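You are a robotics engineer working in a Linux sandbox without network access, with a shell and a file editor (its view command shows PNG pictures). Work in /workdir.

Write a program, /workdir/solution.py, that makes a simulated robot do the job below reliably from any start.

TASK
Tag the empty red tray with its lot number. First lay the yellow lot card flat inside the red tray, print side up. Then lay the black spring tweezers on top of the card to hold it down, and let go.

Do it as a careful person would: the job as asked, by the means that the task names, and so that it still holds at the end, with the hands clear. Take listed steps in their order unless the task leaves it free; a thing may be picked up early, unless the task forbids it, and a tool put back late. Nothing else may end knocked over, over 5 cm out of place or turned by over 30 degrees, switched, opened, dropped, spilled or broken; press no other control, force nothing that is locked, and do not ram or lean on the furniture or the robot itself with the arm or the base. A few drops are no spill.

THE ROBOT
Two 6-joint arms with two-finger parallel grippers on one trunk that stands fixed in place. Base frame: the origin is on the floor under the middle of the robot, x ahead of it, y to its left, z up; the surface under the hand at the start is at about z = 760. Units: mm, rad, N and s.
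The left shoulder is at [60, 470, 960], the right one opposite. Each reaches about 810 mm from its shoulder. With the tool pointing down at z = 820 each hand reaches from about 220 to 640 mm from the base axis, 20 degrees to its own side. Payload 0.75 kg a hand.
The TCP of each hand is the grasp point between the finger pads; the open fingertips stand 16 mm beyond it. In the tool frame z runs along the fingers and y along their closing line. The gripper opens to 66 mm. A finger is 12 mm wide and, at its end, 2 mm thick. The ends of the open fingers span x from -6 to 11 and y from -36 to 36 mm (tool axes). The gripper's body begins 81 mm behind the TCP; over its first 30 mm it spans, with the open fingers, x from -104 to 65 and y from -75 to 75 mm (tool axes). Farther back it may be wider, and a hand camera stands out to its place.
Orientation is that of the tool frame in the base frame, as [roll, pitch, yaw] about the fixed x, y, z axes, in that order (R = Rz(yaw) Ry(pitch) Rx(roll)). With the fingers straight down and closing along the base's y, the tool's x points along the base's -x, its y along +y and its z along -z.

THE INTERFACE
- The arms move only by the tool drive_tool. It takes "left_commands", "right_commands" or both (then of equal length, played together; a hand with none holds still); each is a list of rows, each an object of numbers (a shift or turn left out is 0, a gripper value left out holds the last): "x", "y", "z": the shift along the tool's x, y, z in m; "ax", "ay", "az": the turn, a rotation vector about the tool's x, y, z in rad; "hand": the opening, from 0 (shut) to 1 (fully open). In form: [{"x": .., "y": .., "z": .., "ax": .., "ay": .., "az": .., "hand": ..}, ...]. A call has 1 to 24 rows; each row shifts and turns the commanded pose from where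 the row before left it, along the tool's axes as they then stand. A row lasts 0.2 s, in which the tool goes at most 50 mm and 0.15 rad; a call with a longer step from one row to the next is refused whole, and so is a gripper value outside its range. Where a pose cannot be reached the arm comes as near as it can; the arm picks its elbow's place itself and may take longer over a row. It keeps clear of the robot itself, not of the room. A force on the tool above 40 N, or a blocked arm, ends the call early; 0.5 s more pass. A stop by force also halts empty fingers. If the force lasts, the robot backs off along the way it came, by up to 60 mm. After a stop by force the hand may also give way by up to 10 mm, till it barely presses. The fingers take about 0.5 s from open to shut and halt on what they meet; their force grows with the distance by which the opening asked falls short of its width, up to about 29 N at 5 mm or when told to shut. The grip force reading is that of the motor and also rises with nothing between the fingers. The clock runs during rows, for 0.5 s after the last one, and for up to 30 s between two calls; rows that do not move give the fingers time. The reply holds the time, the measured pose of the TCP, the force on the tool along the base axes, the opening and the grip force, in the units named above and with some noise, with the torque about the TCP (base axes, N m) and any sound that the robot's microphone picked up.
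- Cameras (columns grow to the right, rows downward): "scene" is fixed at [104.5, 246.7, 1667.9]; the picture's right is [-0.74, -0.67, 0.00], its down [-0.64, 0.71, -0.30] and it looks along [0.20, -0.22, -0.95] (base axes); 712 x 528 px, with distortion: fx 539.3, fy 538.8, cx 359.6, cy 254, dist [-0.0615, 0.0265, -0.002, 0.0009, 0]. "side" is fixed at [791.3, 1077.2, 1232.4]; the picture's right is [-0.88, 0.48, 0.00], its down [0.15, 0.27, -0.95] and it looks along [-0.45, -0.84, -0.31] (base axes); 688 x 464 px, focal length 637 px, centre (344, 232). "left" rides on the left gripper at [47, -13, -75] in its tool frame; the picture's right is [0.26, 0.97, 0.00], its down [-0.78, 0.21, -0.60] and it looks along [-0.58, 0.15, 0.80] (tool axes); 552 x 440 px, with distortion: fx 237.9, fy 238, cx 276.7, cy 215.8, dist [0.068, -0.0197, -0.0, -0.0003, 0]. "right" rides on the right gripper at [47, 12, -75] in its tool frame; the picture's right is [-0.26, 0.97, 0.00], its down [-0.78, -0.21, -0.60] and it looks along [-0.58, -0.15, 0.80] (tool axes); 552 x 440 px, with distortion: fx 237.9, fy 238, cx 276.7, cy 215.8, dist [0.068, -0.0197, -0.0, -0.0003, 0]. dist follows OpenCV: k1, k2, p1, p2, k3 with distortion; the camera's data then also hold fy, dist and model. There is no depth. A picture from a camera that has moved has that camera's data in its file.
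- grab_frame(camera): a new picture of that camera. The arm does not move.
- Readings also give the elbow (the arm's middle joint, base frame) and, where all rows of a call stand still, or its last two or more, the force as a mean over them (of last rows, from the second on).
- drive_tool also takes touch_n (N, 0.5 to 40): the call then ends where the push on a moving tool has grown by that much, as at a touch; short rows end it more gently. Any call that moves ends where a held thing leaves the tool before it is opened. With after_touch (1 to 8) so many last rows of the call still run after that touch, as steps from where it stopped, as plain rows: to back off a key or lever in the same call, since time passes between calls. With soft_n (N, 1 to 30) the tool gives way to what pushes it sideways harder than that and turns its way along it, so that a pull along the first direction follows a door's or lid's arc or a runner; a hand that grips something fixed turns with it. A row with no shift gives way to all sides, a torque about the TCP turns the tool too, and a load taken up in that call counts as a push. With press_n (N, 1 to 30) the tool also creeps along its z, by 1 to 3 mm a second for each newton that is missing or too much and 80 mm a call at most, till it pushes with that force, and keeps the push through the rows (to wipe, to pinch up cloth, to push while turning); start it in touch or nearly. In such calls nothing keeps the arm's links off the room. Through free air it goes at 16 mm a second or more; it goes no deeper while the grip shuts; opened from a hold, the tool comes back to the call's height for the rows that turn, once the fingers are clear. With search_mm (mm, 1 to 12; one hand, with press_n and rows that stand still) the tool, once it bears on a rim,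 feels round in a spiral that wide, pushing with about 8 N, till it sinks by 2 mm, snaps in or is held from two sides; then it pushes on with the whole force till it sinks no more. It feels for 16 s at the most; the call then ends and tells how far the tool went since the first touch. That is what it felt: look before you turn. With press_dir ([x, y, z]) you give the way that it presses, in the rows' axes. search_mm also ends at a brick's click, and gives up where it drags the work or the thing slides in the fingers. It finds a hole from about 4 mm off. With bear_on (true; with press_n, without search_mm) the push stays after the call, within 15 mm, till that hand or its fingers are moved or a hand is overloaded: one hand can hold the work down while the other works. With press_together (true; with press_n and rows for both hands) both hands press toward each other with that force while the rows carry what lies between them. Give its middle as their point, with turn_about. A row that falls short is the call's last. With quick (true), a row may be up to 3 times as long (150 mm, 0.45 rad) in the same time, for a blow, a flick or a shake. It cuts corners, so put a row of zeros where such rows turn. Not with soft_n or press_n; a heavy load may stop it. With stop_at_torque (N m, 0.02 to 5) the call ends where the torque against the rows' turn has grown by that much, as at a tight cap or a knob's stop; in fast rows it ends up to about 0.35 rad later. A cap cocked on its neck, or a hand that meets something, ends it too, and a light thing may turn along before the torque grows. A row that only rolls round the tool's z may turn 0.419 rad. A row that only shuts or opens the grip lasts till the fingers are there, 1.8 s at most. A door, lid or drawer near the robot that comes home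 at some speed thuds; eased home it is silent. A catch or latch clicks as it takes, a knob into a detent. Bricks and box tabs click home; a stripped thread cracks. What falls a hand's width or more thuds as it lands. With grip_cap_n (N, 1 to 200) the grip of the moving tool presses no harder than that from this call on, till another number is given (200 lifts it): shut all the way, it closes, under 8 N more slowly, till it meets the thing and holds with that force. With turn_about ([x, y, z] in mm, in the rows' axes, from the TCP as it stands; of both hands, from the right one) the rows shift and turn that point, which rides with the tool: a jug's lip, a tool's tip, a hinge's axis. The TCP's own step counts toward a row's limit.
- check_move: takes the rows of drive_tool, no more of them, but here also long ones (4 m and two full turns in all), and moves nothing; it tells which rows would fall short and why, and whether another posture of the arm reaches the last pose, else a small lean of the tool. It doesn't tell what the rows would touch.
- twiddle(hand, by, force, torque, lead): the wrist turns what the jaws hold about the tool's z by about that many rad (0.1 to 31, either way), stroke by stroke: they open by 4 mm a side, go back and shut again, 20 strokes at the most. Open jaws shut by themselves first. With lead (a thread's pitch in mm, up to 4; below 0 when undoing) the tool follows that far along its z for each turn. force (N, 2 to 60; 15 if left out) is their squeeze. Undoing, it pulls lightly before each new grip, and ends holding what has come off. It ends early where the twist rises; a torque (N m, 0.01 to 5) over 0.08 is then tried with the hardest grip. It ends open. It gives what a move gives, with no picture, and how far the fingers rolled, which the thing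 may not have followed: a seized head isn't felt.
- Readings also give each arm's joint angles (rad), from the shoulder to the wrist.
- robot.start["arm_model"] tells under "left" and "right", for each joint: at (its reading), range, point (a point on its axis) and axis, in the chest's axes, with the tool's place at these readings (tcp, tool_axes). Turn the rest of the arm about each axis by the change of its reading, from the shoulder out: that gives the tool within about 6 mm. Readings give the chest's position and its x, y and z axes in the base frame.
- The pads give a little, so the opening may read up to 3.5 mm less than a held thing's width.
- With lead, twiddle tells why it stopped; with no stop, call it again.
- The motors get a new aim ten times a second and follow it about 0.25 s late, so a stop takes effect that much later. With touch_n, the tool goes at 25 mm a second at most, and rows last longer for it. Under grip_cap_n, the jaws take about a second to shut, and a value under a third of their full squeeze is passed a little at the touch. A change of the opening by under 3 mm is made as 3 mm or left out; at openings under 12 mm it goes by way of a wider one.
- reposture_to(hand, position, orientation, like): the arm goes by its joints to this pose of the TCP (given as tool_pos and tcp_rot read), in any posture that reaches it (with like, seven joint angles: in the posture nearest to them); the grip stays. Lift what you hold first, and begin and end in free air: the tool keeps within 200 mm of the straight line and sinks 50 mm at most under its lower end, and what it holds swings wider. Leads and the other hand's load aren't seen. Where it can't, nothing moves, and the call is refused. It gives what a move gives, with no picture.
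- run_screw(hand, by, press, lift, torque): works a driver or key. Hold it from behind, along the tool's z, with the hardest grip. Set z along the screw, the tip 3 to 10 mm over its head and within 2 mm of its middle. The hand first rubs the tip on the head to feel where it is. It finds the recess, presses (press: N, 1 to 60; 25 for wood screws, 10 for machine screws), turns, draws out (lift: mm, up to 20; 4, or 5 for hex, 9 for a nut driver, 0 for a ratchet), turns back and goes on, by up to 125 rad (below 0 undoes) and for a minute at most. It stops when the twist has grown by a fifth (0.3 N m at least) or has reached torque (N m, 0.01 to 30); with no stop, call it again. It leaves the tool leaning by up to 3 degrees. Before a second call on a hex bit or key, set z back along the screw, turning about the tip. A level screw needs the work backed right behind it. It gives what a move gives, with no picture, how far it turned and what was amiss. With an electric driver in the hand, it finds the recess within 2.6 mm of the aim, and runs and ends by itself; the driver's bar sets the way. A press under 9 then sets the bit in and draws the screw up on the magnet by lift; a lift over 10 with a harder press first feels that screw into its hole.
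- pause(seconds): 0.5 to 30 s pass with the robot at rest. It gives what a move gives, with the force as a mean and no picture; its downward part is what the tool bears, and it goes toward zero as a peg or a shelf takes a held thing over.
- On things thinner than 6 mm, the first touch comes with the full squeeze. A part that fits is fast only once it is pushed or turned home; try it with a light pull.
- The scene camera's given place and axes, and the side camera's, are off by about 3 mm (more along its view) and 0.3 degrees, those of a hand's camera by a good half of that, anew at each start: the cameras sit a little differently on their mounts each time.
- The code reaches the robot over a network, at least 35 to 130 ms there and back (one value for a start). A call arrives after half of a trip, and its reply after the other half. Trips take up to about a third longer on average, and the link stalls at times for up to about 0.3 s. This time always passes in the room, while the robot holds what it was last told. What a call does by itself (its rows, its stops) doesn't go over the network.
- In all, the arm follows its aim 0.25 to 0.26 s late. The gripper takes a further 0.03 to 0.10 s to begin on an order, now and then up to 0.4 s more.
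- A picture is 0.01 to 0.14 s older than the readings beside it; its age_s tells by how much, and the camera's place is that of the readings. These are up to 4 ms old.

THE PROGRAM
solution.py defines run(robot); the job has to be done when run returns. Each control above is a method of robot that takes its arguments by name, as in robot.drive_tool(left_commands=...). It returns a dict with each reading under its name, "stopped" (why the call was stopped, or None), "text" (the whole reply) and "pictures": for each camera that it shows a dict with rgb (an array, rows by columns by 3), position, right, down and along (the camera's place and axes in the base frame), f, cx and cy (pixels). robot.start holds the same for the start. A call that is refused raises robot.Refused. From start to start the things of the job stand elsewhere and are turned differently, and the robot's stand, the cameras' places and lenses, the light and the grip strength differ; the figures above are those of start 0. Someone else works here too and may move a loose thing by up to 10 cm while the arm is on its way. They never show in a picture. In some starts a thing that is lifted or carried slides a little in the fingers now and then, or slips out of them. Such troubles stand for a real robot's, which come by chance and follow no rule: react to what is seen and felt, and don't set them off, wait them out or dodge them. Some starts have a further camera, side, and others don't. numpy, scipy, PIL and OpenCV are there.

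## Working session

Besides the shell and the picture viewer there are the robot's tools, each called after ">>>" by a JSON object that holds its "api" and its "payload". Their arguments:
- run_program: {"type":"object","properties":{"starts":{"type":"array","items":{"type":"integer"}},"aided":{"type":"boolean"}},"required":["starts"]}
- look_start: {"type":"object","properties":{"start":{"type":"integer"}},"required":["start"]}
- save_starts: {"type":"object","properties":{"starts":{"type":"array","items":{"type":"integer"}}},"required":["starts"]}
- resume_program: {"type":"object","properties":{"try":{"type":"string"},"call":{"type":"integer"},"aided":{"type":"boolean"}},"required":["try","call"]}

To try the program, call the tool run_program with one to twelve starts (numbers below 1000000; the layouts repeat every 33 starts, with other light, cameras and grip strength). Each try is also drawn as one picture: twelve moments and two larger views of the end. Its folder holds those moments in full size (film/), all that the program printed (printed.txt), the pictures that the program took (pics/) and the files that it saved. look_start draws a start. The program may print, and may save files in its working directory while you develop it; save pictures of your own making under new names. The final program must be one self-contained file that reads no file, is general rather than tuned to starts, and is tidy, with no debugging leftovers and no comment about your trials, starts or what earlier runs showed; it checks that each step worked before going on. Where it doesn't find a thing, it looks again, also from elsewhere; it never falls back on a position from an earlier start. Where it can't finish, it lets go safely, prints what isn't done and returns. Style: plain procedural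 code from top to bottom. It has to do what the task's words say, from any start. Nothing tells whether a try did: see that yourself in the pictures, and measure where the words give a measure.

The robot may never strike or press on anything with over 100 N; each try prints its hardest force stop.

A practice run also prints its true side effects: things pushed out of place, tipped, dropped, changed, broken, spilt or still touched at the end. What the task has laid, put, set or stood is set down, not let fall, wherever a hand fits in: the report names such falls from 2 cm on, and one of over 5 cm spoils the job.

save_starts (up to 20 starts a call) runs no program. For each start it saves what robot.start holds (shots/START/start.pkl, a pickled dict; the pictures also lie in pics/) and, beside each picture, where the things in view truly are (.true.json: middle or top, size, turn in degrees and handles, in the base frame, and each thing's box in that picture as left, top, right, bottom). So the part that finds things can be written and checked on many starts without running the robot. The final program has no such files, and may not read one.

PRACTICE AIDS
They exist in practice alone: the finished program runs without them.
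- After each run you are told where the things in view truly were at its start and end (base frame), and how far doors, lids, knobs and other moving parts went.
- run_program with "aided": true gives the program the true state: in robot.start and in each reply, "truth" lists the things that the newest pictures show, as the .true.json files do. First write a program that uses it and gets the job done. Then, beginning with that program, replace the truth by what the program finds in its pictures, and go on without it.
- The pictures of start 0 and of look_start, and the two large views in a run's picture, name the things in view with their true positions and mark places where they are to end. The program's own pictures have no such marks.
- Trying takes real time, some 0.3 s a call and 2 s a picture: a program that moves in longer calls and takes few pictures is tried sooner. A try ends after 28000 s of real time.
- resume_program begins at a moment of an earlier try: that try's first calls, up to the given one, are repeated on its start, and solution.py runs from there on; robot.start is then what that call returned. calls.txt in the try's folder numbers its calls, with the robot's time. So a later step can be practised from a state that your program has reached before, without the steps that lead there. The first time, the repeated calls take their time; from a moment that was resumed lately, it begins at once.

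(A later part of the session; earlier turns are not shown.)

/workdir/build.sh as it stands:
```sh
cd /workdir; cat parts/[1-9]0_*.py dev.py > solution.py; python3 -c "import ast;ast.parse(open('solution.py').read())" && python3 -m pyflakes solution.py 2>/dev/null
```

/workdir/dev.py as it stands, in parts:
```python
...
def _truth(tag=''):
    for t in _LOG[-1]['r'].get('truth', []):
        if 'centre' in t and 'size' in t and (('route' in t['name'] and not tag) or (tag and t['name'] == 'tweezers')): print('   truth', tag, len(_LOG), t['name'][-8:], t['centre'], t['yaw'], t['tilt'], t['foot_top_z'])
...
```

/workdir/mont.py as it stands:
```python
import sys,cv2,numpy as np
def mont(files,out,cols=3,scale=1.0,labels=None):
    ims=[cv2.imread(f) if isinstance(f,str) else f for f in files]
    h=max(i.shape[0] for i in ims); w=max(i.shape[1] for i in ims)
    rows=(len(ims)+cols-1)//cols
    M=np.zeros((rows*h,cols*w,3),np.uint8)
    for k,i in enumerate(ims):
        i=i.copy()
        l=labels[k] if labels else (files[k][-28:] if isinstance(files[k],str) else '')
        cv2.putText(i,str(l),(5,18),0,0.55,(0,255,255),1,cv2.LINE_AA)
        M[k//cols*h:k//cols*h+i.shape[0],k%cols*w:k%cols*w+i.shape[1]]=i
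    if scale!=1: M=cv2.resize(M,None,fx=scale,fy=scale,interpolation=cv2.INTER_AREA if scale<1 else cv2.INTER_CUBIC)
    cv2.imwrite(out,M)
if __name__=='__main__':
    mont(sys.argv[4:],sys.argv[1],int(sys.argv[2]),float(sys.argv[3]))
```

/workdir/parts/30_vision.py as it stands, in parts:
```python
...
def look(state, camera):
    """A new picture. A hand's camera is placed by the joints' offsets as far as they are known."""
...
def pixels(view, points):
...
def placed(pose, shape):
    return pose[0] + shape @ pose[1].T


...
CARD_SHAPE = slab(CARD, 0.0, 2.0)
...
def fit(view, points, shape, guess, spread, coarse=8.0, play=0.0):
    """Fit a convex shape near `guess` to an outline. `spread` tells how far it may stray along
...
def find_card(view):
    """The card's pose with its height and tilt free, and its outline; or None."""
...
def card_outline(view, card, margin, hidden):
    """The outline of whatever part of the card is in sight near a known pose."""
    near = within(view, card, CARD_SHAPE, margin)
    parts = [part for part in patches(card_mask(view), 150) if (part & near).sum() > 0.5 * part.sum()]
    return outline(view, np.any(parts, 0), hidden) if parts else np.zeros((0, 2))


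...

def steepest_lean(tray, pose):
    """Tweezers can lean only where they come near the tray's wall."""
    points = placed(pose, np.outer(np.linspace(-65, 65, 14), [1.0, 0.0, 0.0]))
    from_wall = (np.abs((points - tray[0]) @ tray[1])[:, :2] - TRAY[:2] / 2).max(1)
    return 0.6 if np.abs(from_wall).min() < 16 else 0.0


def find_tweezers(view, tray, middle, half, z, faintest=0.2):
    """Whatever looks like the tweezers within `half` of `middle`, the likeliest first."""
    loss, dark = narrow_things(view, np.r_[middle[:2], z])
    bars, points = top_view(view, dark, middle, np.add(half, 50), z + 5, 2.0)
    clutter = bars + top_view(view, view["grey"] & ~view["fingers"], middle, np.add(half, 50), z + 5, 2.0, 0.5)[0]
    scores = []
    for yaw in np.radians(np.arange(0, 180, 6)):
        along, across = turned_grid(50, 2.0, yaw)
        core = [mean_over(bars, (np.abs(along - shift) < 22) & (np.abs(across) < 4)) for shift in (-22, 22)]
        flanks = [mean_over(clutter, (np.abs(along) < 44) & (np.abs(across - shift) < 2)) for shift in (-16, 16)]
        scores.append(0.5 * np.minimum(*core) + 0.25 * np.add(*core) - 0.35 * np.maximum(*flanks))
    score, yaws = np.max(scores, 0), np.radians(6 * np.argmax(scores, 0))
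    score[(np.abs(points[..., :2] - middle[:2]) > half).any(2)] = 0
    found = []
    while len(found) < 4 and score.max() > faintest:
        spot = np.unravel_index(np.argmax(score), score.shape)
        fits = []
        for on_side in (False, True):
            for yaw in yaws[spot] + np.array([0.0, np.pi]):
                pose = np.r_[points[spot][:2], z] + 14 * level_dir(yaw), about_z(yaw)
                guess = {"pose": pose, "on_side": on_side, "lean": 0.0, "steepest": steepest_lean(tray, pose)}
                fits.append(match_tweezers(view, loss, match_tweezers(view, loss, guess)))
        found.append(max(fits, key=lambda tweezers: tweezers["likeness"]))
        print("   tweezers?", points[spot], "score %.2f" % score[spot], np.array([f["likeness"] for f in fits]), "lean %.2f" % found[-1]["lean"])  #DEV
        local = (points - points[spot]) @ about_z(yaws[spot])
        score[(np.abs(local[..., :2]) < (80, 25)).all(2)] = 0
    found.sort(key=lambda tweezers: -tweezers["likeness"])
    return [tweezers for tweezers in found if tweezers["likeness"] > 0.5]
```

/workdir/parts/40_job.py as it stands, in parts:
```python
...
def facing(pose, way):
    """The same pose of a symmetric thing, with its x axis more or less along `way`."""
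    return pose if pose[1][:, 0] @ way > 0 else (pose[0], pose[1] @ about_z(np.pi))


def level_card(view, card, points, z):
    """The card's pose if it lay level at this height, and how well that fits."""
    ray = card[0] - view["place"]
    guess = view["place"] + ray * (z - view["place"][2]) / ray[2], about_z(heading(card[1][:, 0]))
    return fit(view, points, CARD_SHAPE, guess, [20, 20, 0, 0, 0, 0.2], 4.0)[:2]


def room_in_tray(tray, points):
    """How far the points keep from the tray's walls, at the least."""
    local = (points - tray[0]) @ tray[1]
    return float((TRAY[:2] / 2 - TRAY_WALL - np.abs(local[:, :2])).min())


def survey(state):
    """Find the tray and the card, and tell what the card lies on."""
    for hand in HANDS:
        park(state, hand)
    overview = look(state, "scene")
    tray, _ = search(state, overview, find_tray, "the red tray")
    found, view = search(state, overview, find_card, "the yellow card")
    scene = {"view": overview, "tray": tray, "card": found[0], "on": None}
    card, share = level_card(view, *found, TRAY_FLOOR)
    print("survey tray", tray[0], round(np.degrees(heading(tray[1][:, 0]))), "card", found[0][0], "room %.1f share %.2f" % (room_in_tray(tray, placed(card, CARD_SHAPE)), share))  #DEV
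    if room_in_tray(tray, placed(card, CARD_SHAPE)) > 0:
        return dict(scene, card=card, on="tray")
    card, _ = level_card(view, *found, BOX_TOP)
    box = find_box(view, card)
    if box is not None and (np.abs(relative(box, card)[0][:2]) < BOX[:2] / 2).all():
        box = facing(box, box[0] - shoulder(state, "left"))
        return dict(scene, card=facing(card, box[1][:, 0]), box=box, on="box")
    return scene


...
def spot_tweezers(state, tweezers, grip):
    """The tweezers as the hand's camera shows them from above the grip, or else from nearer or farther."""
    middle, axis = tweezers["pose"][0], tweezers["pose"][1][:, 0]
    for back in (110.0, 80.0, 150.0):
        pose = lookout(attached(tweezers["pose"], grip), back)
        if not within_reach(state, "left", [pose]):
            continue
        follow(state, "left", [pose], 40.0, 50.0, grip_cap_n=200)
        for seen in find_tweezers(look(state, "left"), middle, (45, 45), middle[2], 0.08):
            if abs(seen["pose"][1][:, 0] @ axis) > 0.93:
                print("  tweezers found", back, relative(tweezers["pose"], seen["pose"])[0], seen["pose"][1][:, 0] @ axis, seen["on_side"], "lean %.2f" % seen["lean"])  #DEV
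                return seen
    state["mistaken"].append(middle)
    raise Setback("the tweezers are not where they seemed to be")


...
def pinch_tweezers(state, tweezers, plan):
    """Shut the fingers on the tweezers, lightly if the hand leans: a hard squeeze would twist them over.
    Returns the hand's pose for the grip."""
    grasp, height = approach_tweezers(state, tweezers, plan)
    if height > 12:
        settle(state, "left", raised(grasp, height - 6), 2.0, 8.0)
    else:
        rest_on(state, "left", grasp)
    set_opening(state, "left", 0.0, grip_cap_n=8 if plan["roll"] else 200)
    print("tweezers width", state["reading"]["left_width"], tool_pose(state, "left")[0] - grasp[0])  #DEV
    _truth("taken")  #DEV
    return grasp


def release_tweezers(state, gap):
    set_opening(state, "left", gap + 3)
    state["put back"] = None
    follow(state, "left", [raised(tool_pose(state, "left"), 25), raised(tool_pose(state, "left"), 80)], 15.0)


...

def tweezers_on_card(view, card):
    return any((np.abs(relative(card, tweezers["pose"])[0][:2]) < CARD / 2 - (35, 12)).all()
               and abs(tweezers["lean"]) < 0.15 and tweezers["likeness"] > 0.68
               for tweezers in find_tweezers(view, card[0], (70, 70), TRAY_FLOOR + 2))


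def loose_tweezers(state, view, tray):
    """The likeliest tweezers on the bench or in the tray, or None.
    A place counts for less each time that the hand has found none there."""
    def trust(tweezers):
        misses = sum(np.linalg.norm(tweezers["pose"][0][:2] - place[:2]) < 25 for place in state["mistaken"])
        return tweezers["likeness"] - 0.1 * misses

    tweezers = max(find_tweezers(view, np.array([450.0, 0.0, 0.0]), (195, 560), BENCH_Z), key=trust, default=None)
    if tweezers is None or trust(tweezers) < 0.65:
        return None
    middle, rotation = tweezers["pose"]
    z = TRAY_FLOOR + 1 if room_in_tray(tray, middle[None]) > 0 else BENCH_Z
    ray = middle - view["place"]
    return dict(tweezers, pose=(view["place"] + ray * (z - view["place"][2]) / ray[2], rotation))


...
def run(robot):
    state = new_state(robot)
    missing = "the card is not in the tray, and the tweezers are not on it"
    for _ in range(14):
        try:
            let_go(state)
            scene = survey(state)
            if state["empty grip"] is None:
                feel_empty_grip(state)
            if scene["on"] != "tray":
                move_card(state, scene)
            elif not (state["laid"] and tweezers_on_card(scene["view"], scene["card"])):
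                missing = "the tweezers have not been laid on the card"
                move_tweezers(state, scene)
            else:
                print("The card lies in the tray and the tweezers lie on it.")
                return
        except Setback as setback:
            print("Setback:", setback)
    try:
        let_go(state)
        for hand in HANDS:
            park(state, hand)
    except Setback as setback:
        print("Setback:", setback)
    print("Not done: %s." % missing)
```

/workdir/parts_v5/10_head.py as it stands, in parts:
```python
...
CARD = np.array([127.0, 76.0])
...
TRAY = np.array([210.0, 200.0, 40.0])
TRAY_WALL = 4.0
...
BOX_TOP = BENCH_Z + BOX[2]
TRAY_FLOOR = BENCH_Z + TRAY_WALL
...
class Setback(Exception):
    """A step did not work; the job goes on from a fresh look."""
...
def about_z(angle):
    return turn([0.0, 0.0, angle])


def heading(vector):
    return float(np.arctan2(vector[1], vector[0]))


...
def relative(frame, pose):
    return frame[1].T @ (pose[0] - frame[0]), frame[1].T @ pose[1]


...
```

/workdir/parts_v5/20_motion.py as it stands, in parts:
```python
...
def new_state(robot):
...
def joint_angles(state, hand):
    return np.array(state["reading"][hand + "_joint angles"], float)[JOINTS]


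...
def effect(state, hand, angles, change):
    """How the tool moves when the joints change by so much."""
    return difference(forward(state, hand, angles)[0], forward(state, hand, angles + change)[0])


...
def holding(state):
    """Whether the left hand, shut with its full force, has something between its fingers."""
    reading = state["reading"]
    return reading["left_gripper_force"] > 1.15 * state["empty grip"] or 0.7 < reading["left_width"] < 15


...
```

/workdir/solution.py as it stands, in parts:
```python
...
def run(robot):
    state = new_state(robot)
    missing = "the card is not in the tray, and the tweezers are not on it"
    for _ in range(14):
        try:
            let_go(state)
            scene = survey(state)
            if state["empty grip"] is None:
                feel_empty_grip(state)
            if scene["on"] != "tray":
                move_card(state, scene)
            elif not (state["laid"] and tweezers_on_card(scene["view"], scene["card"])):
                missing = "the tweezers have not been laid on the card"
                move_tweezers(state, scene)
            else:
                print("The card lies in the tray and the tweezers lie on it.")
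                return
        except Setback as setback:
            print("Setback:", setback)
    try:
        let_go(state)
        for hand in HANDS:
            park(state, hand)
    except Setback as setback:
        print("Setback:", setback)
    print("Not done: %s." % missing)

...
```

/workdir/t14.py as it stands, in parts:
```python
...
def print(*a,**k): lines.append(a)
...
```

```bash
cd /workdir && python3 - <<'E'
p='parts/30_vision.py'
s=open(p).read()
s=s.replace('''def steepest_lean(tray, pose):
    """Tweezers can lean only where they come near the tray's wall."""
    points = placed(pose, np.outer(np.linspace(-65, 65, 14), [1.0, 0.0, 0.0]))
    from_wall = (np.abs((points - tray[0]) @ tray[1])[:, :2] - TRAY[:2] / 2).max(1)
    return 0.6 if np.abs(from_wall).min() < 16 else 0.0


def find_tweezers(view, tray, middle, half, z, faintest=0.2):''','''def supported(tweezers, tray):
    """The same tweezers, taken as level unless they come near the tray's wall, on which they may lean."""
    points = placed(tweezers["pose"], np.outer(np.linspace(-65, 65, 14), [1.0, 0.0, 0.0]))
    from_wall = (np.abs((points - tray[0]) @ tray[1])[:, :2] - TRAY[:2] / 2).max(1)
    return tweezers if np.abs(from_wall).min() < 14 else dict(tweezers, lean=0.0, steepest=0.0)


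def find_tweezers(view, middle, half, z, faintest=0.2, steepest=0.6):''')
s=s.replace('"steepest": steepest_lean(tray, pose)}','"steepest": steepest}')
open(p,'w').write(s)
p='parts/40_job.py'
s=open(p).read()
s=s.replace('middle[2], 0.08):','middle[2], 0.08, tweezers["steepest"]):')
s=s.replace('''def tweezers_on_card(view, card):
    return any((np.abs(relative(card, tweezers["pose"])[0][:2]) < CARD / 2 - (35, 12)).all()
               and abs(tweezers["lean"]) < 0.15 and tweezers["likeness"] > 0.68
               for tweezers in find_tweezers(view, card[0], (70, 70), TRAY_FLOOR + 2))''','''def tweezers_on_card(scene):
    card = scene["card"]
    return any((np.abs(relative(card, tweezers["pose"])[0][:2]) < CARD / 2 - (35, 12)).all()
               and abs(supported(tweezers, scene["tray"])["lean"]) < 0.15 and tweezers["likeness"] > 0.68
               for tweezers in find_tweezers(scene["view"], card[0], (70, 70), TRAY_FLOOR + 2))''')
s=s.replace('tweezers_on_card(scene["view"], scene["card"])):','tweezers_on_card(scene)):')
s=s.replace('''    return dict(tweezers, pose=(view["place"] + ray * (z - view["place"][2]) / ray[2], rotation))''','''    return supported(dict(tweezers, pose=(view["place"] + ray * (z - view["place"][2]) / ray[2], rotation)), tray)''')
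s=s.replace('''    if room_in_tray(tray, placed(card, CARD_SHAPE)) > 0:
        return dict(scene, card=card, on="tray")''','''    if room_in_tray(tray, placed(card, CARD_SHAPE)) > -TRAY_WALL:
        return dict(scene, card=card, on="tray")''')
s=s.replace('''    _truth("taken")  #DEV
    return grasp''','''    _truth("taken")  #DEV
    if not holding(state):
        release_tweezers(state, plan["gap"])
        raise Setback("the fingers have missed the tweezers")
    return grasp''')
open(p,'w').write(s)
E
grep -h "tweezers width" runs/0[12]*/trace.txt | awk '{print $4}' | sort -n | uniq -c | tr '\n' ';'
```

```text
     10 0.0;      1 0.1;     10 1.2;      3 1.3;      2 1.4;      3 1.5;      1 1.9;      1 3.4;      1 4.1;      1 4.3;      1 4.7;      1 7.4;      1 7.5;      1 7.8;      1 7.9;      1 8.1;      1 8.2;      7 8.3;      2 8.4;      1 8.5;      3 8.6;      4 8.7;      6 8.8;      3 8.9;     12 9.0;      6 9.1;      8 9.2;      1 9.3;      1 9.4;      1 11.8;      1 13.9;      1 18.7;      1 21.3;
```

```bash
cd /workdir && cat > final.sh <<'E'
cd /workdir; cat parts/[1-9]0_*.py | grep -v '#DEV$' > solution.py; python3 -c "import ast;ast.parse(open('solution.py').read())"; wc -l solution.py; grep -n "_truth\|_drop\|_again\|DEV" solution.py; awk 'length>120{print FILENAME": "FNR": "length}' solution.py
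E
sh final.sh
```

```text
1258 solution.py
solution.py: 1024: 121
```

>>> {"api": "run_program", "payload": {"starts": [121,122,123,124,125,126,128,129]}}

```text
start 121: the program ran to its end; ended at 142 s after 59 calls; force stops 0; side effects: none; picture: runs/025_start121/film.png
truly, at the start (base frame, mm): lot 041 route card middle [420.0, -83.0, 827.0], turned -90.0 degrees; red reject tray top [362.0, 147.0, 764.0], turned -92.0 degrees; tweezers middle [367.0, 325.0, 761.0], turned -171.0 degrees; box of nitrile gloves middle [420.0, -143.0, 793.0], turned -90.0 degrees; red reject tray middle [362.0, 147.0, 780.0], turned -92.0 degrees; tweezer leg middle [370.0, 326.0, 770.0], turned to 10.6 degrees (shut 11.0, open 0.0); tare key middle [528.0, 160.0, 786.0], slid to -0.0 (shut 0.0, open 2.0); bench scale middle [650.0, 240.0, 786.0], turned -90.0 degrees; reject stamp middle [720.0, -10.0, 795.0], turned -90.0 degrees; circuit board panel middle [540.0, -385.0, 769.0], turned 180.0 degrees; pass stamp middle [720.0, 70.0, 795.0], turned -90.0 degrees
truly, at the end (base frame, mm): lot 041 route card middle [420.0, -83.0, 827.0], turned -90.0 degrees; red reject tray top [362.0, 147.0, 764.0], turned -92.0 degrees; tweezers middle [367.0, 325.0, 761.0], turned -171.0 degrees; plastic separator sheet middle [429.0, -551.0, 800.0], turned -90.0 degrees; cardboard cover sheet middle [466.0, -521.0, 803.0], turned -90.0 degrees; plastic separator sheet middle [448.0, -556.0, 779.0], turned -90.0 degrees; tweezer leg middle [370.0, 326.0, 770.0], turned to 10.6 degrees (shut 11.0, open 0.0)
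truly, parts that move: tweezer leg turns from 11 (shut) to 0 (open) degrees: 10.6 at the start, 10.6 to 10.6 on the way, 10.6 at the end; tare key slides from 0 (shut) to 2 (open) mm: -0 at the start, -0 to -0 on the way, -0 at the end
Setback: the card is no longer where it was
Setback: the card is no longer where it was
Setback: the card is no longer where it was
Setback: the card is no longer where it was
Setback: the card is no longer where it was
Setback: the card is no longer where it was
Setback: the card is no longer where it was
Setback: the card is no longer where it was
Setback: the card is no longer where it was
Setback: the card is no longer where it was
Setback: the card is no longer where it was
Setback: the card is no longer where it was
Setback: the card is no longer where it was
Setback: the card is no longer where it was
Not done: the card is not in the tray, and the tweezers are not on it.

start 122: the program ran to its end; ended at 87 s after 50 calls; force stops 0; side effects: none; picture: runs/025_start122/film.png
truly, at the start (base frame, mm): lot 041 route card middle [420.0, -83.0, 827.0], turned -90.0 degrees; red reject tray top [365.0, 126.0, 764.0], turned -103.0 degrees; tweezers middle [434.0, 327.0, 761.0], turned -65.0 degrees; box of nitrile gloves middle [420.0, -143.0, 793.0], turned -90.0 degrees; tweezer leg middle [432.0, 330.0, 770.0], turned to 10.6 degrees (shut 11.0, open 0.0); bench lamp switch middle [542.0, -30.0, 1090.0], turned to 12.0 degrees (shut -12.0, open 12.0); tare key middle [528.0, 160.0, 786.0], slid to -0.0 (shut 0.0, open 2.0); red reject tray middle [365.0, 126.0, 780.0], turned -103.0 degrees; bench scale middle [650.0, 240.0, 786.0], turned -90.0 degrees; circuit board panel middle [365.0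, -385.0, 769.0], turned 179.0 degrees; circuit board panel middle [540.0, -385.0, 769.0], turned 180.0 degrees; reject stamp middle [720.0, -10.0, 795.0], turned -90.0 degrees; pass stamp middle [720.0, 70.0, 795.0], turned -90.0 degrees
truly, at the end (base frame, mm): lot 041 route card middle [365.0, 97.0, 765.0], turned -104.0 degrees; red reject tray top [365.0, 126.0, 764.0], turned -103.0 degrees; tweezers middle [366.0, 99.0, 767.0], turned -104.0 degrees; plastic separator sheet middle [429.0, -551.0, 800.0], turned -90.0 degrees; cardboard cover sheet middle [466.0, -521.0, 803.0], turned -90.0 degrees; plastic separator sheet middle [448.0, -556.0, 779.0], turned -90.0 degrees; circuit board panel middle [365.0, -385.0, 769.0], turned 179.0 degrees; circuit board panel middle [540.0, -385.0, 769.0], turned 180.0 degrees
truly, parts that move: tweezer leg turns from 11 (shut) to 0 (open) degrees: 10.6 at the start, 10.5 to 10.6 on the way, 10.6 at the end; bench lamp switch turns from -12 (shut) to 12 (open) degrees: 12 at the start, 12 to 12 on the way, 12 at the end; tare key slides from 0 (shut) to 2 (open) mm: -0 at the start, -0 to -0 on the way, -0 at the end
The card lies in the tray and the tweezers lie on it.

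start 123: the program ran to its end; ended at 87 s after 54 calls; force stops 0; side effects: none; picture: runs/025_start123/film.png
truly, at the start (base frame, mm): lot 041 route card middle [420.0, -83.0, 827.0], turned -90.0 degrees; red reject tray top [367.0, 129.0, 764.0], turned -110.0 degrees; tweezers middle [393.0, 339.0, 761.0], turned 104.0 degrees; tweezer leg middle [394.0, 336.0, 770.0], turned to 10.6 degrees (shut 11.0, open 0.0); red reject tray middle [367.0, 129.0, 780.0], turned -110.0 degrees; bench lamp switch middle [542.0, -30.0, 1090.0], turned to 12.0 degrees (shut -12.0, open 12.0); box of nitrile gloves middle [420.0, -143.0, 793.0], turned -90.0 degrees; tare key middle [528.0, 160.0, 786.0], slid to -0.0 (shut 0.0, open 2.0); bench scale middle [650.0, 240.0, 786.0], turned -90.0 degrees; circuit board panel middle [365.0, -385.0, 769.0], turned 179.0 degrees
truly, at the end (base frame, mm): lot 041 route card middle [374.0, 114.0, 765.0], turned -89.0 degrees; red reject tray top [367.0, 129.0, 764.0], turned -110.0 degrees; tweezers middle [373.0, 118.0, 767.0], turned 92.0 degrees; plastic separator sheet middle [430.0, -551.0, 800.0], turned -90.0 degrees; cardboard cover sheet middle [467.0, -521.0, 803.0], turned -90.0 degrees; plastic separator sheet middle [448.0, -555.0, 779.0], turned -90.0 degrees; circuit board panel middle [365.0, -385.0, 769.0], turned 179.0 degrees; circuit board panel middle [540.0, -385.0, 769.0], turned 180.0 degrees
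truly, parts that move: tweezer leg turns from 11 (shut) to 0 (open) degrees: 10.6 at the start, 10.2 to 10.6 on the way, 10.6 at the end; bench lamp switch turns from -12 (shut) to 12 (open) degrees: 12 at the start, 12 to 12 on the way, 12 at the end; tare key slides from 0 (shut) to 2 (open) mm: -0 at the start, -0 to -0 on the way, -0 at the end
The card lies in the tray and the tweezers lie on it.

start 124: the program ran to its end; ended at 91 s after 53 calls; force stops 0; side effects: none; picture: runs/025_start124/film.png
truly, at the start (base frame, mm): lot 041 route card middle [420.0, -83.0, 827.0], turned -90.0 degrees; red reject tray top [387.0, 139.0, 764.0], turned 80.0 degrees; tweezers middle [427.0, 330.0, 761.0], turned 119.0 degrees; bench lamp switch middle [542.0, -30.0, 1090.0], turned to 12.0 degrees (shut -12.0, open 12.0); red reject tray middle [387.0, 139.0, 780.0], turned 80.0 degrees; box of nitrile gloves middle [420.0, -143.0, 793.0], turned -90.0 degrees; tare key middle [528.0, 160.0, 786.0], slid to -0.0 (shut 0.0, open 2.0); tweezer leg middle [428.0, 328.0, 770.0], turned to 10.6 degrees (shut 11.0, open 0.0); bench scale middle [650.0, 240.0, 786.0], turned -90.0 degrees; pass stamp middle [720.0, 70.0, 795.0], turned -90.0 degrees; circuit board panel middle [365.0, -385.0, 769.0], turned 179.0 degrees; reject stamp middle [720.0, -10.0, 795.0], turned -90.0 degrees
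truly, at the end (base frame, mm): lot 041 route card middle [391.0, 119.0, 765.0], turned -102.0 degrees; red reject tray top [387.0, 139.0, 764.0], turned 80.0 degrees; tweezers middle [391.0, 124.0, 767.0], turned 78.0 degrees; plastic separator sheet middle [429.0, -551.0, 800.0], turned -90.0 degrees; cardboard cover sheet middle [466.0, -521.0, 803.0], turned -90.0 degrees; plastic separator sheet middle [448.0, -556.0, 779.0], turned -90.0 degrees; circuit board panel middle [365.0, -385.0, 769.0], turned 179.0 degrees
truly, parts that move: bench lamp switch turns from -12 (shut) to 12 (open) degrees: 12 at the start, 12 to 12 on the way, 12 at the end; tare key slides from 0 (shut) to 2 (open) mm: -0 at the start, -0 to -0 on the way, -0 at the end; tweezer leg turns from 11 (shut) to 0 (open) degrees: 10.6 at the start, 9.4 to 10.6 on the way, 10.6 at the end
The card lies in the tray and the tweezers lie on it.

start 125: the program ran to its end; ended at 90 s after 50 calls; force stops 0; side effects: none; picture: runs/025_start125/film.png
truly, at the start (base frame, mm): lot 041 route card middle [420.0, -83.0, 827.0], turned -90.0 degrees; red reject tray top [354.0, 105.0, 764.0], turned -102.0 degrees; tweezers middle [326.0, 294.0, 761.0], turned 57.0 degrees; bench lamp switch middle [542.0, -30.0, 1090.0], turned to 12.0 degrees (shut -12.0, open 12.0); tweezer leg middle [324.0, 291.0, 770.0], turned to 10.6 degrees (shut 11.0, open 0.0); box of nitrile gloves middle [420.0, -143.0, 793.0], turned -90.0 degrees; red reject tray middle [354.0, 105.0, 780.0], turned -102.0 degrees; tare key middle [528.0, 160.0, 786.0], slid to -0.0 (shut 0.0, open 2.0); bench scale middle [650.0, 240.0, 786.0], turned -90.0 degrees
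truly, at the end (base frame, mm): lot 041 route card middle [359.0, 80.0, 765.0], turned -102.0 degrees; red reject tray top [354.0, 105.0, 764.0], turned -102.0 degrees; tweezers middle [358.0, 83.0, 767.0], turned 78.0 degrees; plastic separator sheet middle [430.0, -551.0, 800.0], turned -90.0 degrees; cardboard cover sheet middle [467.0, -521.0, 803.0], turned -90.0 degrees; plastic separator sheet middle [448.0, -555.0, 779.0], turned -90.0 degrees; circuit board panel middle [365.0, -385.0, 769.0], turned 179.0 degrees
truly, parts that move: bench lamp switch turns from -12 (shut) to 12 (open) degrees: 12 at the start, 12 to 12 on the way, 12 at the end; tweezer leg turns from 11 (shut) to 0 (open) degrees: 10.6 at the start, 10.3 to 10.6 on the way, 10.6 at the end; tare key slides from 0 (shut) to 2 (open) mm: -0 at the start, -0 to -0 on the way, -0 at the end; top pedestal drawer slides from 0 (shut) to 455 (open) mm: 0 at the start, 0 to 0 on the way, 0 at the end
The card lies in the tray and the tweezers lie on it.

start 126: the program ran to its end; ended at 83 s after 46 calls; force stops 0; side effects: none; picture: runs/025_start126/film.png
truly, at the start (base frame, mm): lot 041 route card middle [420.0, -133.0, 827.0], turned -90.0 degrees; red reject tray top [359.0, 38.0, 764.0], turned -4.0 degrees; tweezers middle [378.0, 266.0, 761.0], turned 55.0 degrees; box of nitrile gloves middle [420.0, -193.0, 793.0], turned -90.0 degrees; bench lamp switch middle [542.0, -80.0, 1090.0], turned to 12.0 degrees (shut -12.0, open 12.0); red reject tray middle [359.0, 38.0, 780.0], turned -4.0 degrees; tweezer leg middle [376.0, 263.0, 770.0], turned to 10.6 degrees (shut 11.0, open 0.0); tare key middle [528.0, 110.0, 786.0], slid to -0.0 (shut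 0.0, open 2.0); circuit board panel middle [365.0, -435.0, 769.0], turned 179.0 degrees; bench scale middle [650.0, 190.0, 786.0], turned -90.0 degrees; circuit board panel middle [540.0, -435.0, 769.0], turned 180.0 degrees; reject stamp middle [720.0, -60.0, 795.0], turned -90.0 degrees
truly, at the end (base frame, mm): lot 041 route card middle [359.0, 16.0, 765.0], turned -93.0 degrees; red reject tray top [359.0, 38.0, 764.0], turned -4.0 degrees; tweezers middle [360.0, 17.0, 767.0], turned 87.0 degrees; plastic separator sheet middle [429.0, -601.0, 800.0], turned -90.0 degrees; cardboard cover sheet middle [466.0, -571.0, 803.0], turned -90.0 degrees; plastic separator sheet middle [448.0, -606.0, 779.0], turned -90.0 degrees; circuit board panel middle [365.0, -435.0, 769.0], turned 179.0 degrees; circuit board panel middle [540.0, -435.0, 769.0], turned 180.0 degrees
truly, parts that move: bench lamp switch turns from -12 (shut) to 12 (open) degrees: 12 at the start, 12 to 12 on the way, 12 at the end; tweezer leg turns from 11 (shut) to 0 (open) degrees: 10.6 at the start, 10.4 to 10.6 on the way, 10.6 at the end; tare key slides from 0 (shut) to 2 (open) mm: -0 at the start, -0 to -0 on the way, -0 at the end
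The card lies in the tray and the tweezers lie on it.

start 128: the program ran to its end; ended at 88 s after 49 calls; force stops 0; side effects: none; picture: runs/025_start128/film.png
truly, at the start (base frame, mm): lot 041 route card middle [420.0, -83.0, 827.0], turned -90.0 degrees; red reject tray top [386.0, 139.0, 764.0], turned 175.0 degrees; tweezers middle [463.0, 321.0, 761.0], turned -42.0 degrees; bench lamp switch middle [542.0, -30.0, 1090.0], turned to 12.0 degrees (shut -12.0, open 12.0); box of nitrile gloves middle [420.0, -143.0, 793.0], turned -90.0 degrees; red reject tray middle [386.0, 139.0, 780.0], turned 175.0 degrees; tare key middle [528.0, 160.0, 786.0], slid to -0.0 (shut 0.0, open 2.0); tweezer leg middle [461.0, 324.0, 770.0], turned to 10.6 degrees (shut 11.0, open 0.0); bench scale middle [650.0, 240.0, 786.0], turned -90.0 degrees; circuit board panel middle [365.0, -385.0, 769.0], turned 179.0 degrees; circuit board panel middle [540.0, -385.0, 769.0], turned 180.0 degrees; reject stamp middle [720.0, -10.0, 795.0], turned -90.0 degrees; pass stamp middle [720.0, 70.0, 795.0], turned -90.0 degrees
truly, at the end (base frame, mm): lot 041 route card middle [387.0, 119.0, 765.0], turned -94.0 degrees; red reject tray top [386.0, 139.0, 764.0], turned 175.0 degrees; tweezers middle [382.0, 109.0, 767.0], turned -95.0 degrees; plastic separator sheet middle [430.0, -551.0, 800.0], turned -90.0 degrees; cardboard cover sheet middle [467.0, -521.0, 803.0], turned -90.0 degrees; plastic separator sheet middle [448.0, -555.0, 779.0], turned -90.0 degrees; circuit board panel middle [365.0, -385.0, 769.0], turned 179.0 degrees
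truly, parts that move: bench lamp switch turns from -12 (shut) to 12 (open) degrees: 12 at the start, 12 to 12 on the way, 12 at the end; tare key slides from 0 (shut) to 2 (open) mm: -0 at the start, -0 to -0 on the way, -0 at the end; tweezer leg turns from 11 (shut) to 0 (open) degrees: 10.6 at the start, 10.6 to 10.7 on the way, 10.6 at the end; top pedestal drawer slides from 0 (shut) to 455 (open) mm: 0 at the start, 0 to 0 on the way, 0 at the end
The card lies in the tray and the tweezers lie on it.

start 129: the program ran to its end; ended at 92 s after 53 calls; force stops 0; side effects: none; picture: runs/025_start129/film.png
truly, at the start (base frame, mm): lot 041 route card middle [420.0, -133.0, 827.0], turned -90.0 degrees; red reject tray top [400.0, 60.0, 764.0], turned -90.0 degrees; tweezers middle [364.0, 293.0, 761.0], turned 90.0 degrees; box of nitrile gloves middle [420.0, -193.0, 793.0], turned -90.0 degrees; tweezer leg middle [364.0, 290.0, 770.0], turned to 10.6 degrees (shut 11.0, open 0.0); red reject tray middle [400.0, 60.0, 780.0], turned -90.0 degrees; tare key middle [528.0, 110.0, 786.0], slid to -0.0 (shut 0.0, open 2.0); bench scale middle [650.0, 190.0, 786.0], turned -90.0 degrees; circuit board panel middle [540.0, -435.0, 769.0], turned 180.0 degrees; reject stamp middle [720.0, -60.0, 795.0], turned -90.0 degrees; pass stamp middle [720.0, 20.0, 795.0], turned -90.0 degrees; cardboard cover sheet middle [466.0, -571.0, 803.0], turned -90.0 degrees
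truly, at the end (base frame, mm): lot 041 route card middle [402.0, 36.0, 765.0], turned -89.0 degrees; red reject tray top [400.0, 60.0, 764.0], turned -90.0 degrees; tweezers middle [400.0, 38.0, 767.0], turned 90.0 degrees; plastic separator sheet middle [429.0, -601.0, 800.0], turned -90.0 degrees; cardboard cover sheet middle [466.0, -571.0, 803.0], turned -90.0 degrees; plastic separator sheet middle [448.0, -606.0, 779.0], turned -90.0 degrees; circuit board panel middle [540.0, -435.0, 769.0], turned 180.0 degrees
truly, parts that move: tweezer leg turns from 11 (shut) to 0 (open) degrees: 10.6 at the start, 10.4 to 10.6 on the way, 10.6 at the end; tare key slides from 0 (shut) to 2 (open) mm: -0 at the start, -0 to -0 on the way, -0 at the end
The card lies in the tray and the tweezers lie on it.
```

```bash
cd /workdir && ls runs/025_start121 runs/025_start121/pics | head -30; head -8 runs/025_start121/calls.txt | cut -c1-200
```

```text
runs/025_start121:
calls.txt
film
film.png
pics
printed.txt
solution.py

runs/025_start121/pics:
000_left.json
000_left.png
000_right.json
000_right.png
000_scene.json
000_scene.png
000_side.json
000_side.png
004_scene.json
004_scene.png
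008_left.json
008_left.png
010_scene.json
010_scene.png
012_left.json
012_left.png
015_scene.json
015_scene.png
018_left.json
018_left.png
020_scene.json
1 3.0 s drive_tool
2 6.9 s drive_tool
3 6.9 s grab_frame
4 9.3 s drive_tool
5 13.5 s drive_tool
6 13.6 s grab_frame
7 17.9 s drive_tool
8 18.0 s grab_frame
```

View /workdir/runs/025_start121/film.png

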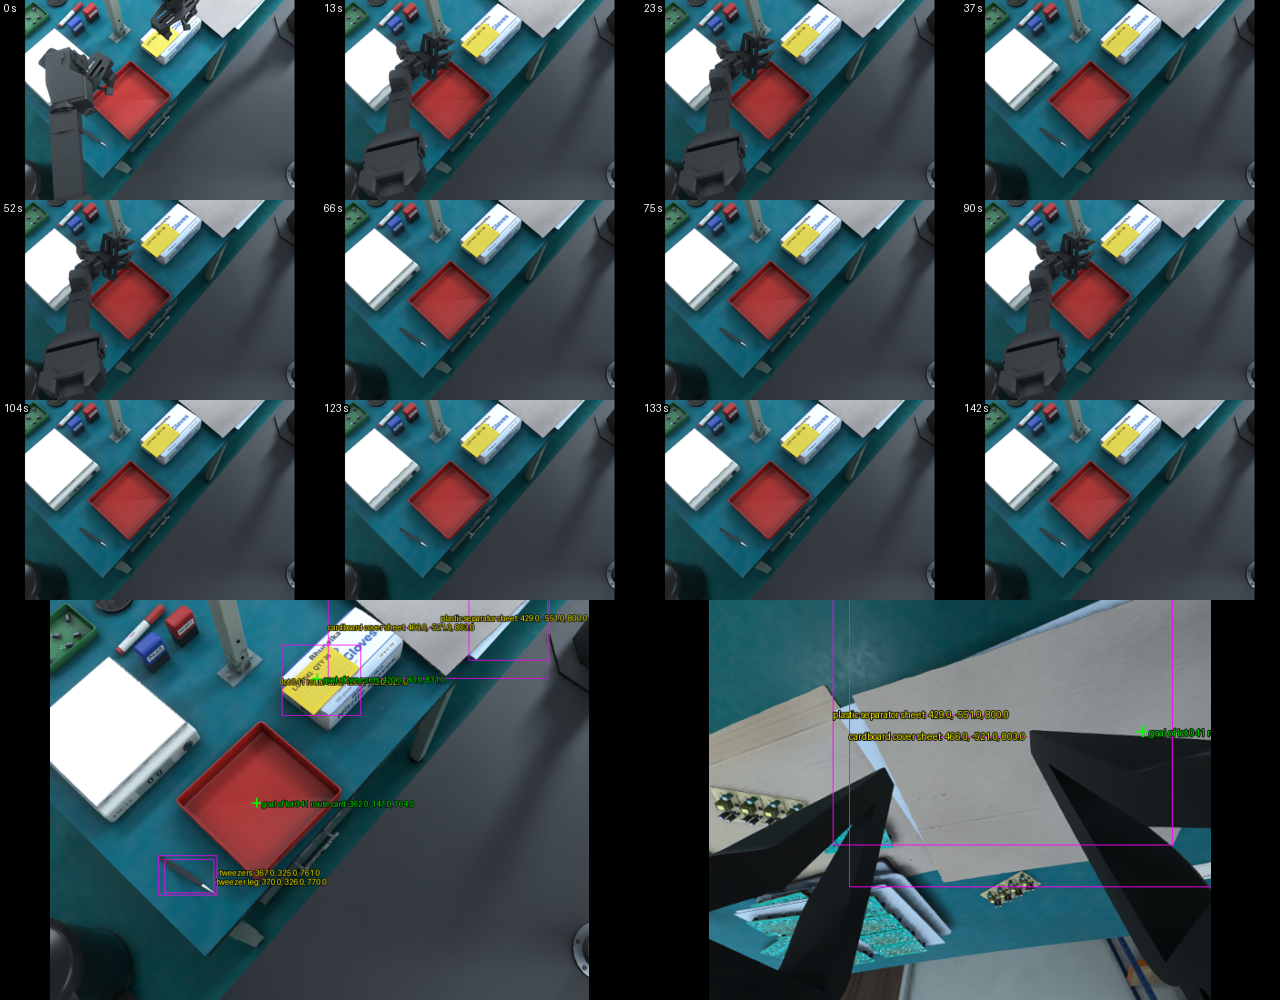

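View /workdir/runs/025_start121/pics/008_left.png

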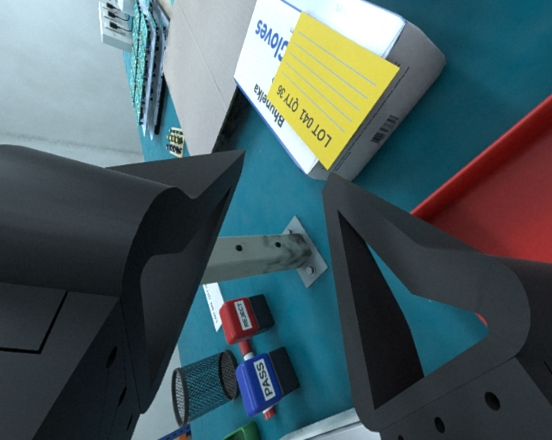

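```bash
cd /workdir && sh build.sh; sed -i 's/for _ in range(14):/for _ in range(2):/' solution.py; grep -h "sight left" runs/0[12]*/trace.txt | awk '{for(i=1;i<=NF;i++) if($i=="off") print $(i+1)}' | sort -n | tail -30 | tr '\n' ' '
```

```text
8.6 8.6 8.7 8.7 8.8 8.9 9.0 9.2 9.2 9.2 9.3 9.4 9.5 9.5 9.7 9.7 9.9 10.5 11.0 11.1 11.1 12.0 12.1 12.5 14.0 15.9 16.3 16.3 17.8 18.0 
```

>>> {"api": "run_program", "payload": {"starts": [121], "aided": true}}

```text
start 121: the program ran to its end; ended at 27 s after 11 calls; force stops 0; side effects: none; picture: runs/026_start121/film.png
truly, at the start (base frame, mm): lot 041 route card middle [420.0, -83.0, 827.0], turned -90.0 degrees; red reject tray top [362.0, 147.0, 764.0], turned -92.0 degrees; tweezers middle [367.0, 325.0, 761.0], turned -171.0 degrees; box of nitrile gloves middle [420.0, -143.0, 793.0], turned -90.0 degrees; red reject tray middle [362.0, 147.0, 780.0], turned -92.0 degrees; tweezer leg middle [370.0, 326.0, 770.0], turned to 10.6 degrees (shut 11.0, open 0.0); tare key middle [528.0, 160.0, 786.0], slid to -0.0 (shut 0.0, open 2.0); bench scale middle [650.0, 240.0, 786.0], turned -90.0 degrees; reject stamp middle [720.0, -10.0, 795.0], turned -90.0 degrees; circuit board panel middle [540.0, -385.0, 769.0], turned 180.0 degrees; pass stamp middle [720.0, 70.0, 795.0], turned -90.0 degrees
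truly, at the end (base frame, mm): lot 041 route card middle [420.0, -83.0, 827.0], turned -90.0 degrees; red reject tray top [362.0, 147.0, 764.0], turned -92.0 degrees; tweezers middle [367.0, 325.0, 761.0], turned -171.0 degrees; plastic separator sheet middle [429.0, -551.0, 800.0], turned -90.0 degrees; cardboard cover sheet middle [466.0, -521.0, 803.0], turned -90.0 degrees; plastic separator sheet middle [448.0, -556.0, 779.0], turned -90.0 degrees; tweezer leg middle [370.0, 326.0, 770.0], turned to 10.6 degrees (shut 11.0, open 0.0)
truly, parts that move: tweezer leg turns from 11 (shut) to 0 (open) degrees: 10.6 at the start, 10.6 to 10.6 on the way, 10.6 at the end; tare key slides from 0 (shut) to 2 (open) mm: -0 at the start, -0 to -0 on the way, -0 at the end
Setback: the card is no longer where it was
Setback: the card is no longer where it was
Not done: the card is not in the tray, and the tweezers are not on it.
```

```bash
cd /workdir && cat runs/026_start121/trace.txt | cut -c1-200; grep -H "sight" runs/0[12]*/trace.txt | awk '{for(i=1;i<=NF;i++) if($i=="off" && $(i+1)>20) print}' | cut -c1-170
```

```text
[0] start keys True
[3] survey tray [361.18 138.63 760.  ] 88 card [419.26 -90.85 819.47] room -220.1 share 0.85
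[4] empty grip 23.6 0.0
[4] card: overhang 17.5 askew 0.3 skew 0.0
[6]   sight left 310 share 0.34 off 25.5 thing [-1.1  -3.82  0.  ] offsets [-2.02 -0.58  0.11  6.07  2.13  1.93]
[6] Setback: the card is no longer where it was
[8] survey tray [361.2  138.63 760.  ] 88 card [418.27 -89.99 821.47] room -220.2 share 0.87
[8] card: overhang 17.7 askew 0.1 skew 0.0
[10]   sight left 229 share 0.15 off 27.1 thing [-0.37 -4.85  0.  ] offsets [-1.7  -1.44 -0.49  2.33  2.65 -3.41]
[10] Setback: the card is no longer where it was
[11] Not done: the card is not in the tray, and the tweezers are not on it.
runs/026_start121/trace.txt:[6]   sight left 310 share 0.34 off 25.5 thing [-1.1  -3.82  0.  ] offsets [-2.02 -0.58  0.11  6.07  2.13  1.93]
runs/026_start121/trace.txt:[10]   sight left 229 share 0.15 off 27.1 thing [-0.37 -4.85  0.  ] offsets [-1.7  -1.44 -0.49  2.33  2.65 -3.41]
```

```bash
cd /workdir && export OMP_NUM_THREADS=1 OPENBLAS_NUM_THREADS=1 && cat > t20.py <<'E'
import sys,pickle,builtins,glob
src=''.join(open(f).read() for f in sorted(glob.glob('parts/*.py')))
exec(src)
np.set_printoptions(precision=2,suppress=True)
from mont import mont
D=pickle.load(open('runs/026_start121/log.pkl','rb'))
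class R:
    def grab_frame(s,camera): return s.reply
ims=[]
for k in (6,10):
    l=D['log'][k-1]; r=R(); r.start=D['start']; r.reply=l['r']; st=new_state(r); st['reading']=l['last']
    r.reply=D['log'][2]['r']; v=look(st,'scene'); f=find_card(v); card=facing(level_card(v,*f,BOX_TOP)[0],np.array([0,-1,0.]))
    print(card[0],np.degrees(heading(card[1][:,0])))
    r.reply=l['r']; v=look(st,'left')
    pts=card_outline(v,card,80,v['robot'])
    im=l['r']['pictures']['left']['rgb'][:,:,::-1].copy()
    cv2.polylines(im,[np.int32(pixels(v,placed(card,CARD_SHAPE[:4])))],True,(0,0,255),1)
    tr=(np.array([420.,-83,826]),about_z(-np.pi/2))
    cv2.polylines(im,[np.int32(pixels(v,placed(tr,CARD_SHAPE[:4])))],True,(255,0,0),1)
    for p in pixels(v,v['place']+np.c_[pts,np.ones(len(pts))]@v['axes']*100): im[int(p[1]),int(p[0])]=(0,255,0)
    pose,share,ch=fit(v,pts,CARD_SHAPE,card,[2.5,2.5,0,0,0,0.012],48,1.0); print(share,np.degrees(ch))
    ims.append(im)
mont(ims,'v/a.png',2,1.2)
E
python3 t20.py
```

```text
[416.53 -87.91 826.  ] -89.43388115419744
0.3419354838709677 [-2.02 -0.58  0.11  6.07  2.13  1.93]
[416.53 -87.91 826.  ] -89.43388115419744
0.14410480349344978 [-1.7  -1.44 -0.47  2.37  2.63 -3.36]
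```

View /workdir/v/a.png

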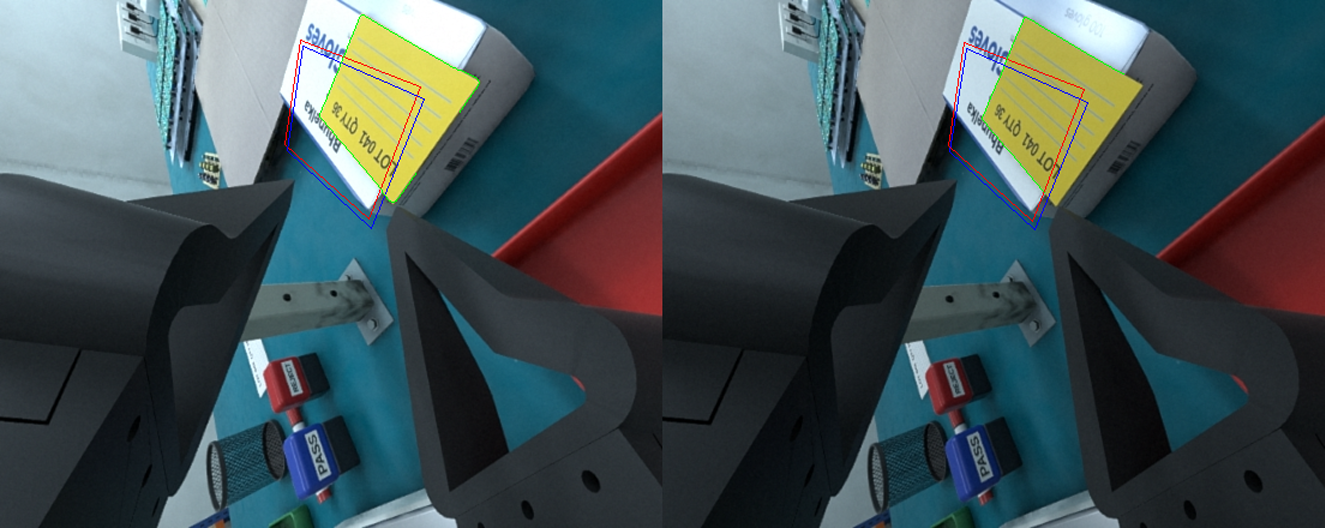

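```bash
cd /workdir && export OMP_NUM_THREADS=1 OPENBLAS_NUM_THREADS=1 && cat > t21.py <<'E'
import sys,pickle,builtins,glob,time
src=''.join(open(f).read() for f in sorted(glob.glob('parts/*.py')))
for a,b in zip(sys.argv[1::2],sys.argv[2::2]):
    assert a in src,a; src=src.replace(a,b)
exec(src)
np.set_printoptions(precision=2,suppress=True)
D=pickle.load(open('runs/026_start121/log.pkl','rb'))
class R:
    def grab_frame(s,camera): return s.reply
for k in (6,10):
    l=D['log'][k-1]; r=R(); r.start=D['start']; r.reply=l['r']; st=new_state(r); st['reading']=l['last']
    r.reply=D['log'][2]['r']; v=look(st,'scene'); f=find_card(v); card=facing(level_card(v,*f,BOX_TOP)[0],np.array([0,-1,0.]))
    r.reply=l['r']; v=look(st,'left')
    for hid in (v['robot'],v['robot']&ndimage.binary_dilation(v['fingers'],iterations=10)):
      for cd in (card,(np.array([420.,-83,826]),about_z(-np.pi/2))):
        pts=card_outline(v,cd,80,hid)
        pose,share,ch=fit(v,pts,CARD_SHAPE,cd,[2.5,2.5,0,0,0,0.012],48,1.0); e=effect(st,'left',joint_angles(st,'left'),ch)
        print(len(pts),'%.2f'%share,np.degrees(ch),pose[0]-cd[0],e[:3],np.degrees(e[3:]))
E
python3 t21.py; echo; python3 t21.py 'np.r_[np.geomspace(coarse, 0.8, 14), [0.8] * 6]' 'np.r_[np.geomspace(coarse, 0.8, 60), [0.8] * 60]'
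```

```text
310 0.34 [-2.02 -0.58  0.11  6.07  2.13  1.93] [-1.1  -3.82  0.  ] [13.71  4.55 18.97] [-5.09  5.2   4.8 ]
310 0.20 [-2.63 -0.54 -0.09  5.08  3.26  1.36] [-2.72 -4.59  0.  ] [14.41  8.16 19.1 ] [-4.92  4.63  3.63]
360 0.99 [-1.85 -0.53  0.28  6.82  1.08  5.02] [-0.92 -2.63  0.  ] [15.81  3.99 17.61] [-5.16  7.91  7.5 ]
360 0.59 [-2.52 -0.33  0.09  6.33  2.19  4.17] [-2.68 -3.41  0.  ] [17.45  7.49 17.24] [-5.22  7.44  6.55]
229 0.14 [-1.7  -1.44 -0.47  2.37  2.63 -3.36] [-0.32 -4.88  0.  ] [ 8.85  4.31 23.85] [-3.54 -1.95 -0.84]
229 0.14 [-1.67 -1.69 -0.87  0.45  2.5  -4.63] [-0.92 -4.58  0.  ] [ 9.09  5.32 24.64] [-2.56 -4.5  -2.55]
328 0.30 [-1.54 -0.95 -0.2   4.57  1.51  1.91] [-0.93 -2.72  0.  ] [11.84  2.43 20.66] [-4.24  3.68  3.92]
328 0.23 [-1.85 -1.13 -0.38  3.37  1.78  0.57] [-1.38 -3.41  0.  ] [13.03  4.99 21.47] [-3.73  1.78  2.62]

310 0.99 [-1.84 -0.65  0.36  6.76  0.9   5.43] [-0.58 -2.73  0.  ] [16.03  4.29 18.02] [-5.1   8.11  7.81]
310 0.99 [-2.45 -0.65  0.35  6.49  1.43  5.18] [-1.37 -3.73  0.  ] [18.72  8.11 18.1 ] [-5.13  7.98  7.71]
360 0.99 [-1.81 -0.66  0.35  6.74  0.85  5.4 ] [-0.54 -2.68  0.  ] [15.97  4.14 18.03] [-5.08  8.04  7.79]
360 0.99 [-2.42 -0.66  0.34  6.47  1.37  5.13] [-1.32 -3.68  0.  ] [18.66  7.95 18.11] [-5.11  7.89  7.68]
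229 1.00 [-1.7  -0.84  0.27  6.22  0.65  5.98] [-0.55 -2.3   0.  ] [15.51  3.71 19.  ] [-4.81  8.    7.83]
229 1.00 [-2.21 -0.89  0.21  5.68  1.03  5.98] [-1.4  -2.96  0.  ] [17.95  7.1  19.29] [-4.67  7.8   7.73]
328 1.00 [-1.82 -0.7   0.32  6.63  0.87  5.52] [-0.61 -2.64  0.  ] [15.84  4.07 18.42] [-5.03  8.06  7.77]
328 1.00 [-2.43 -0.7   0.32  6.38  1.4   5.23] [-1.38 -3.65  0.  ] [18.54  7.88 18.49] [-5.06  7.91  7.66]
```

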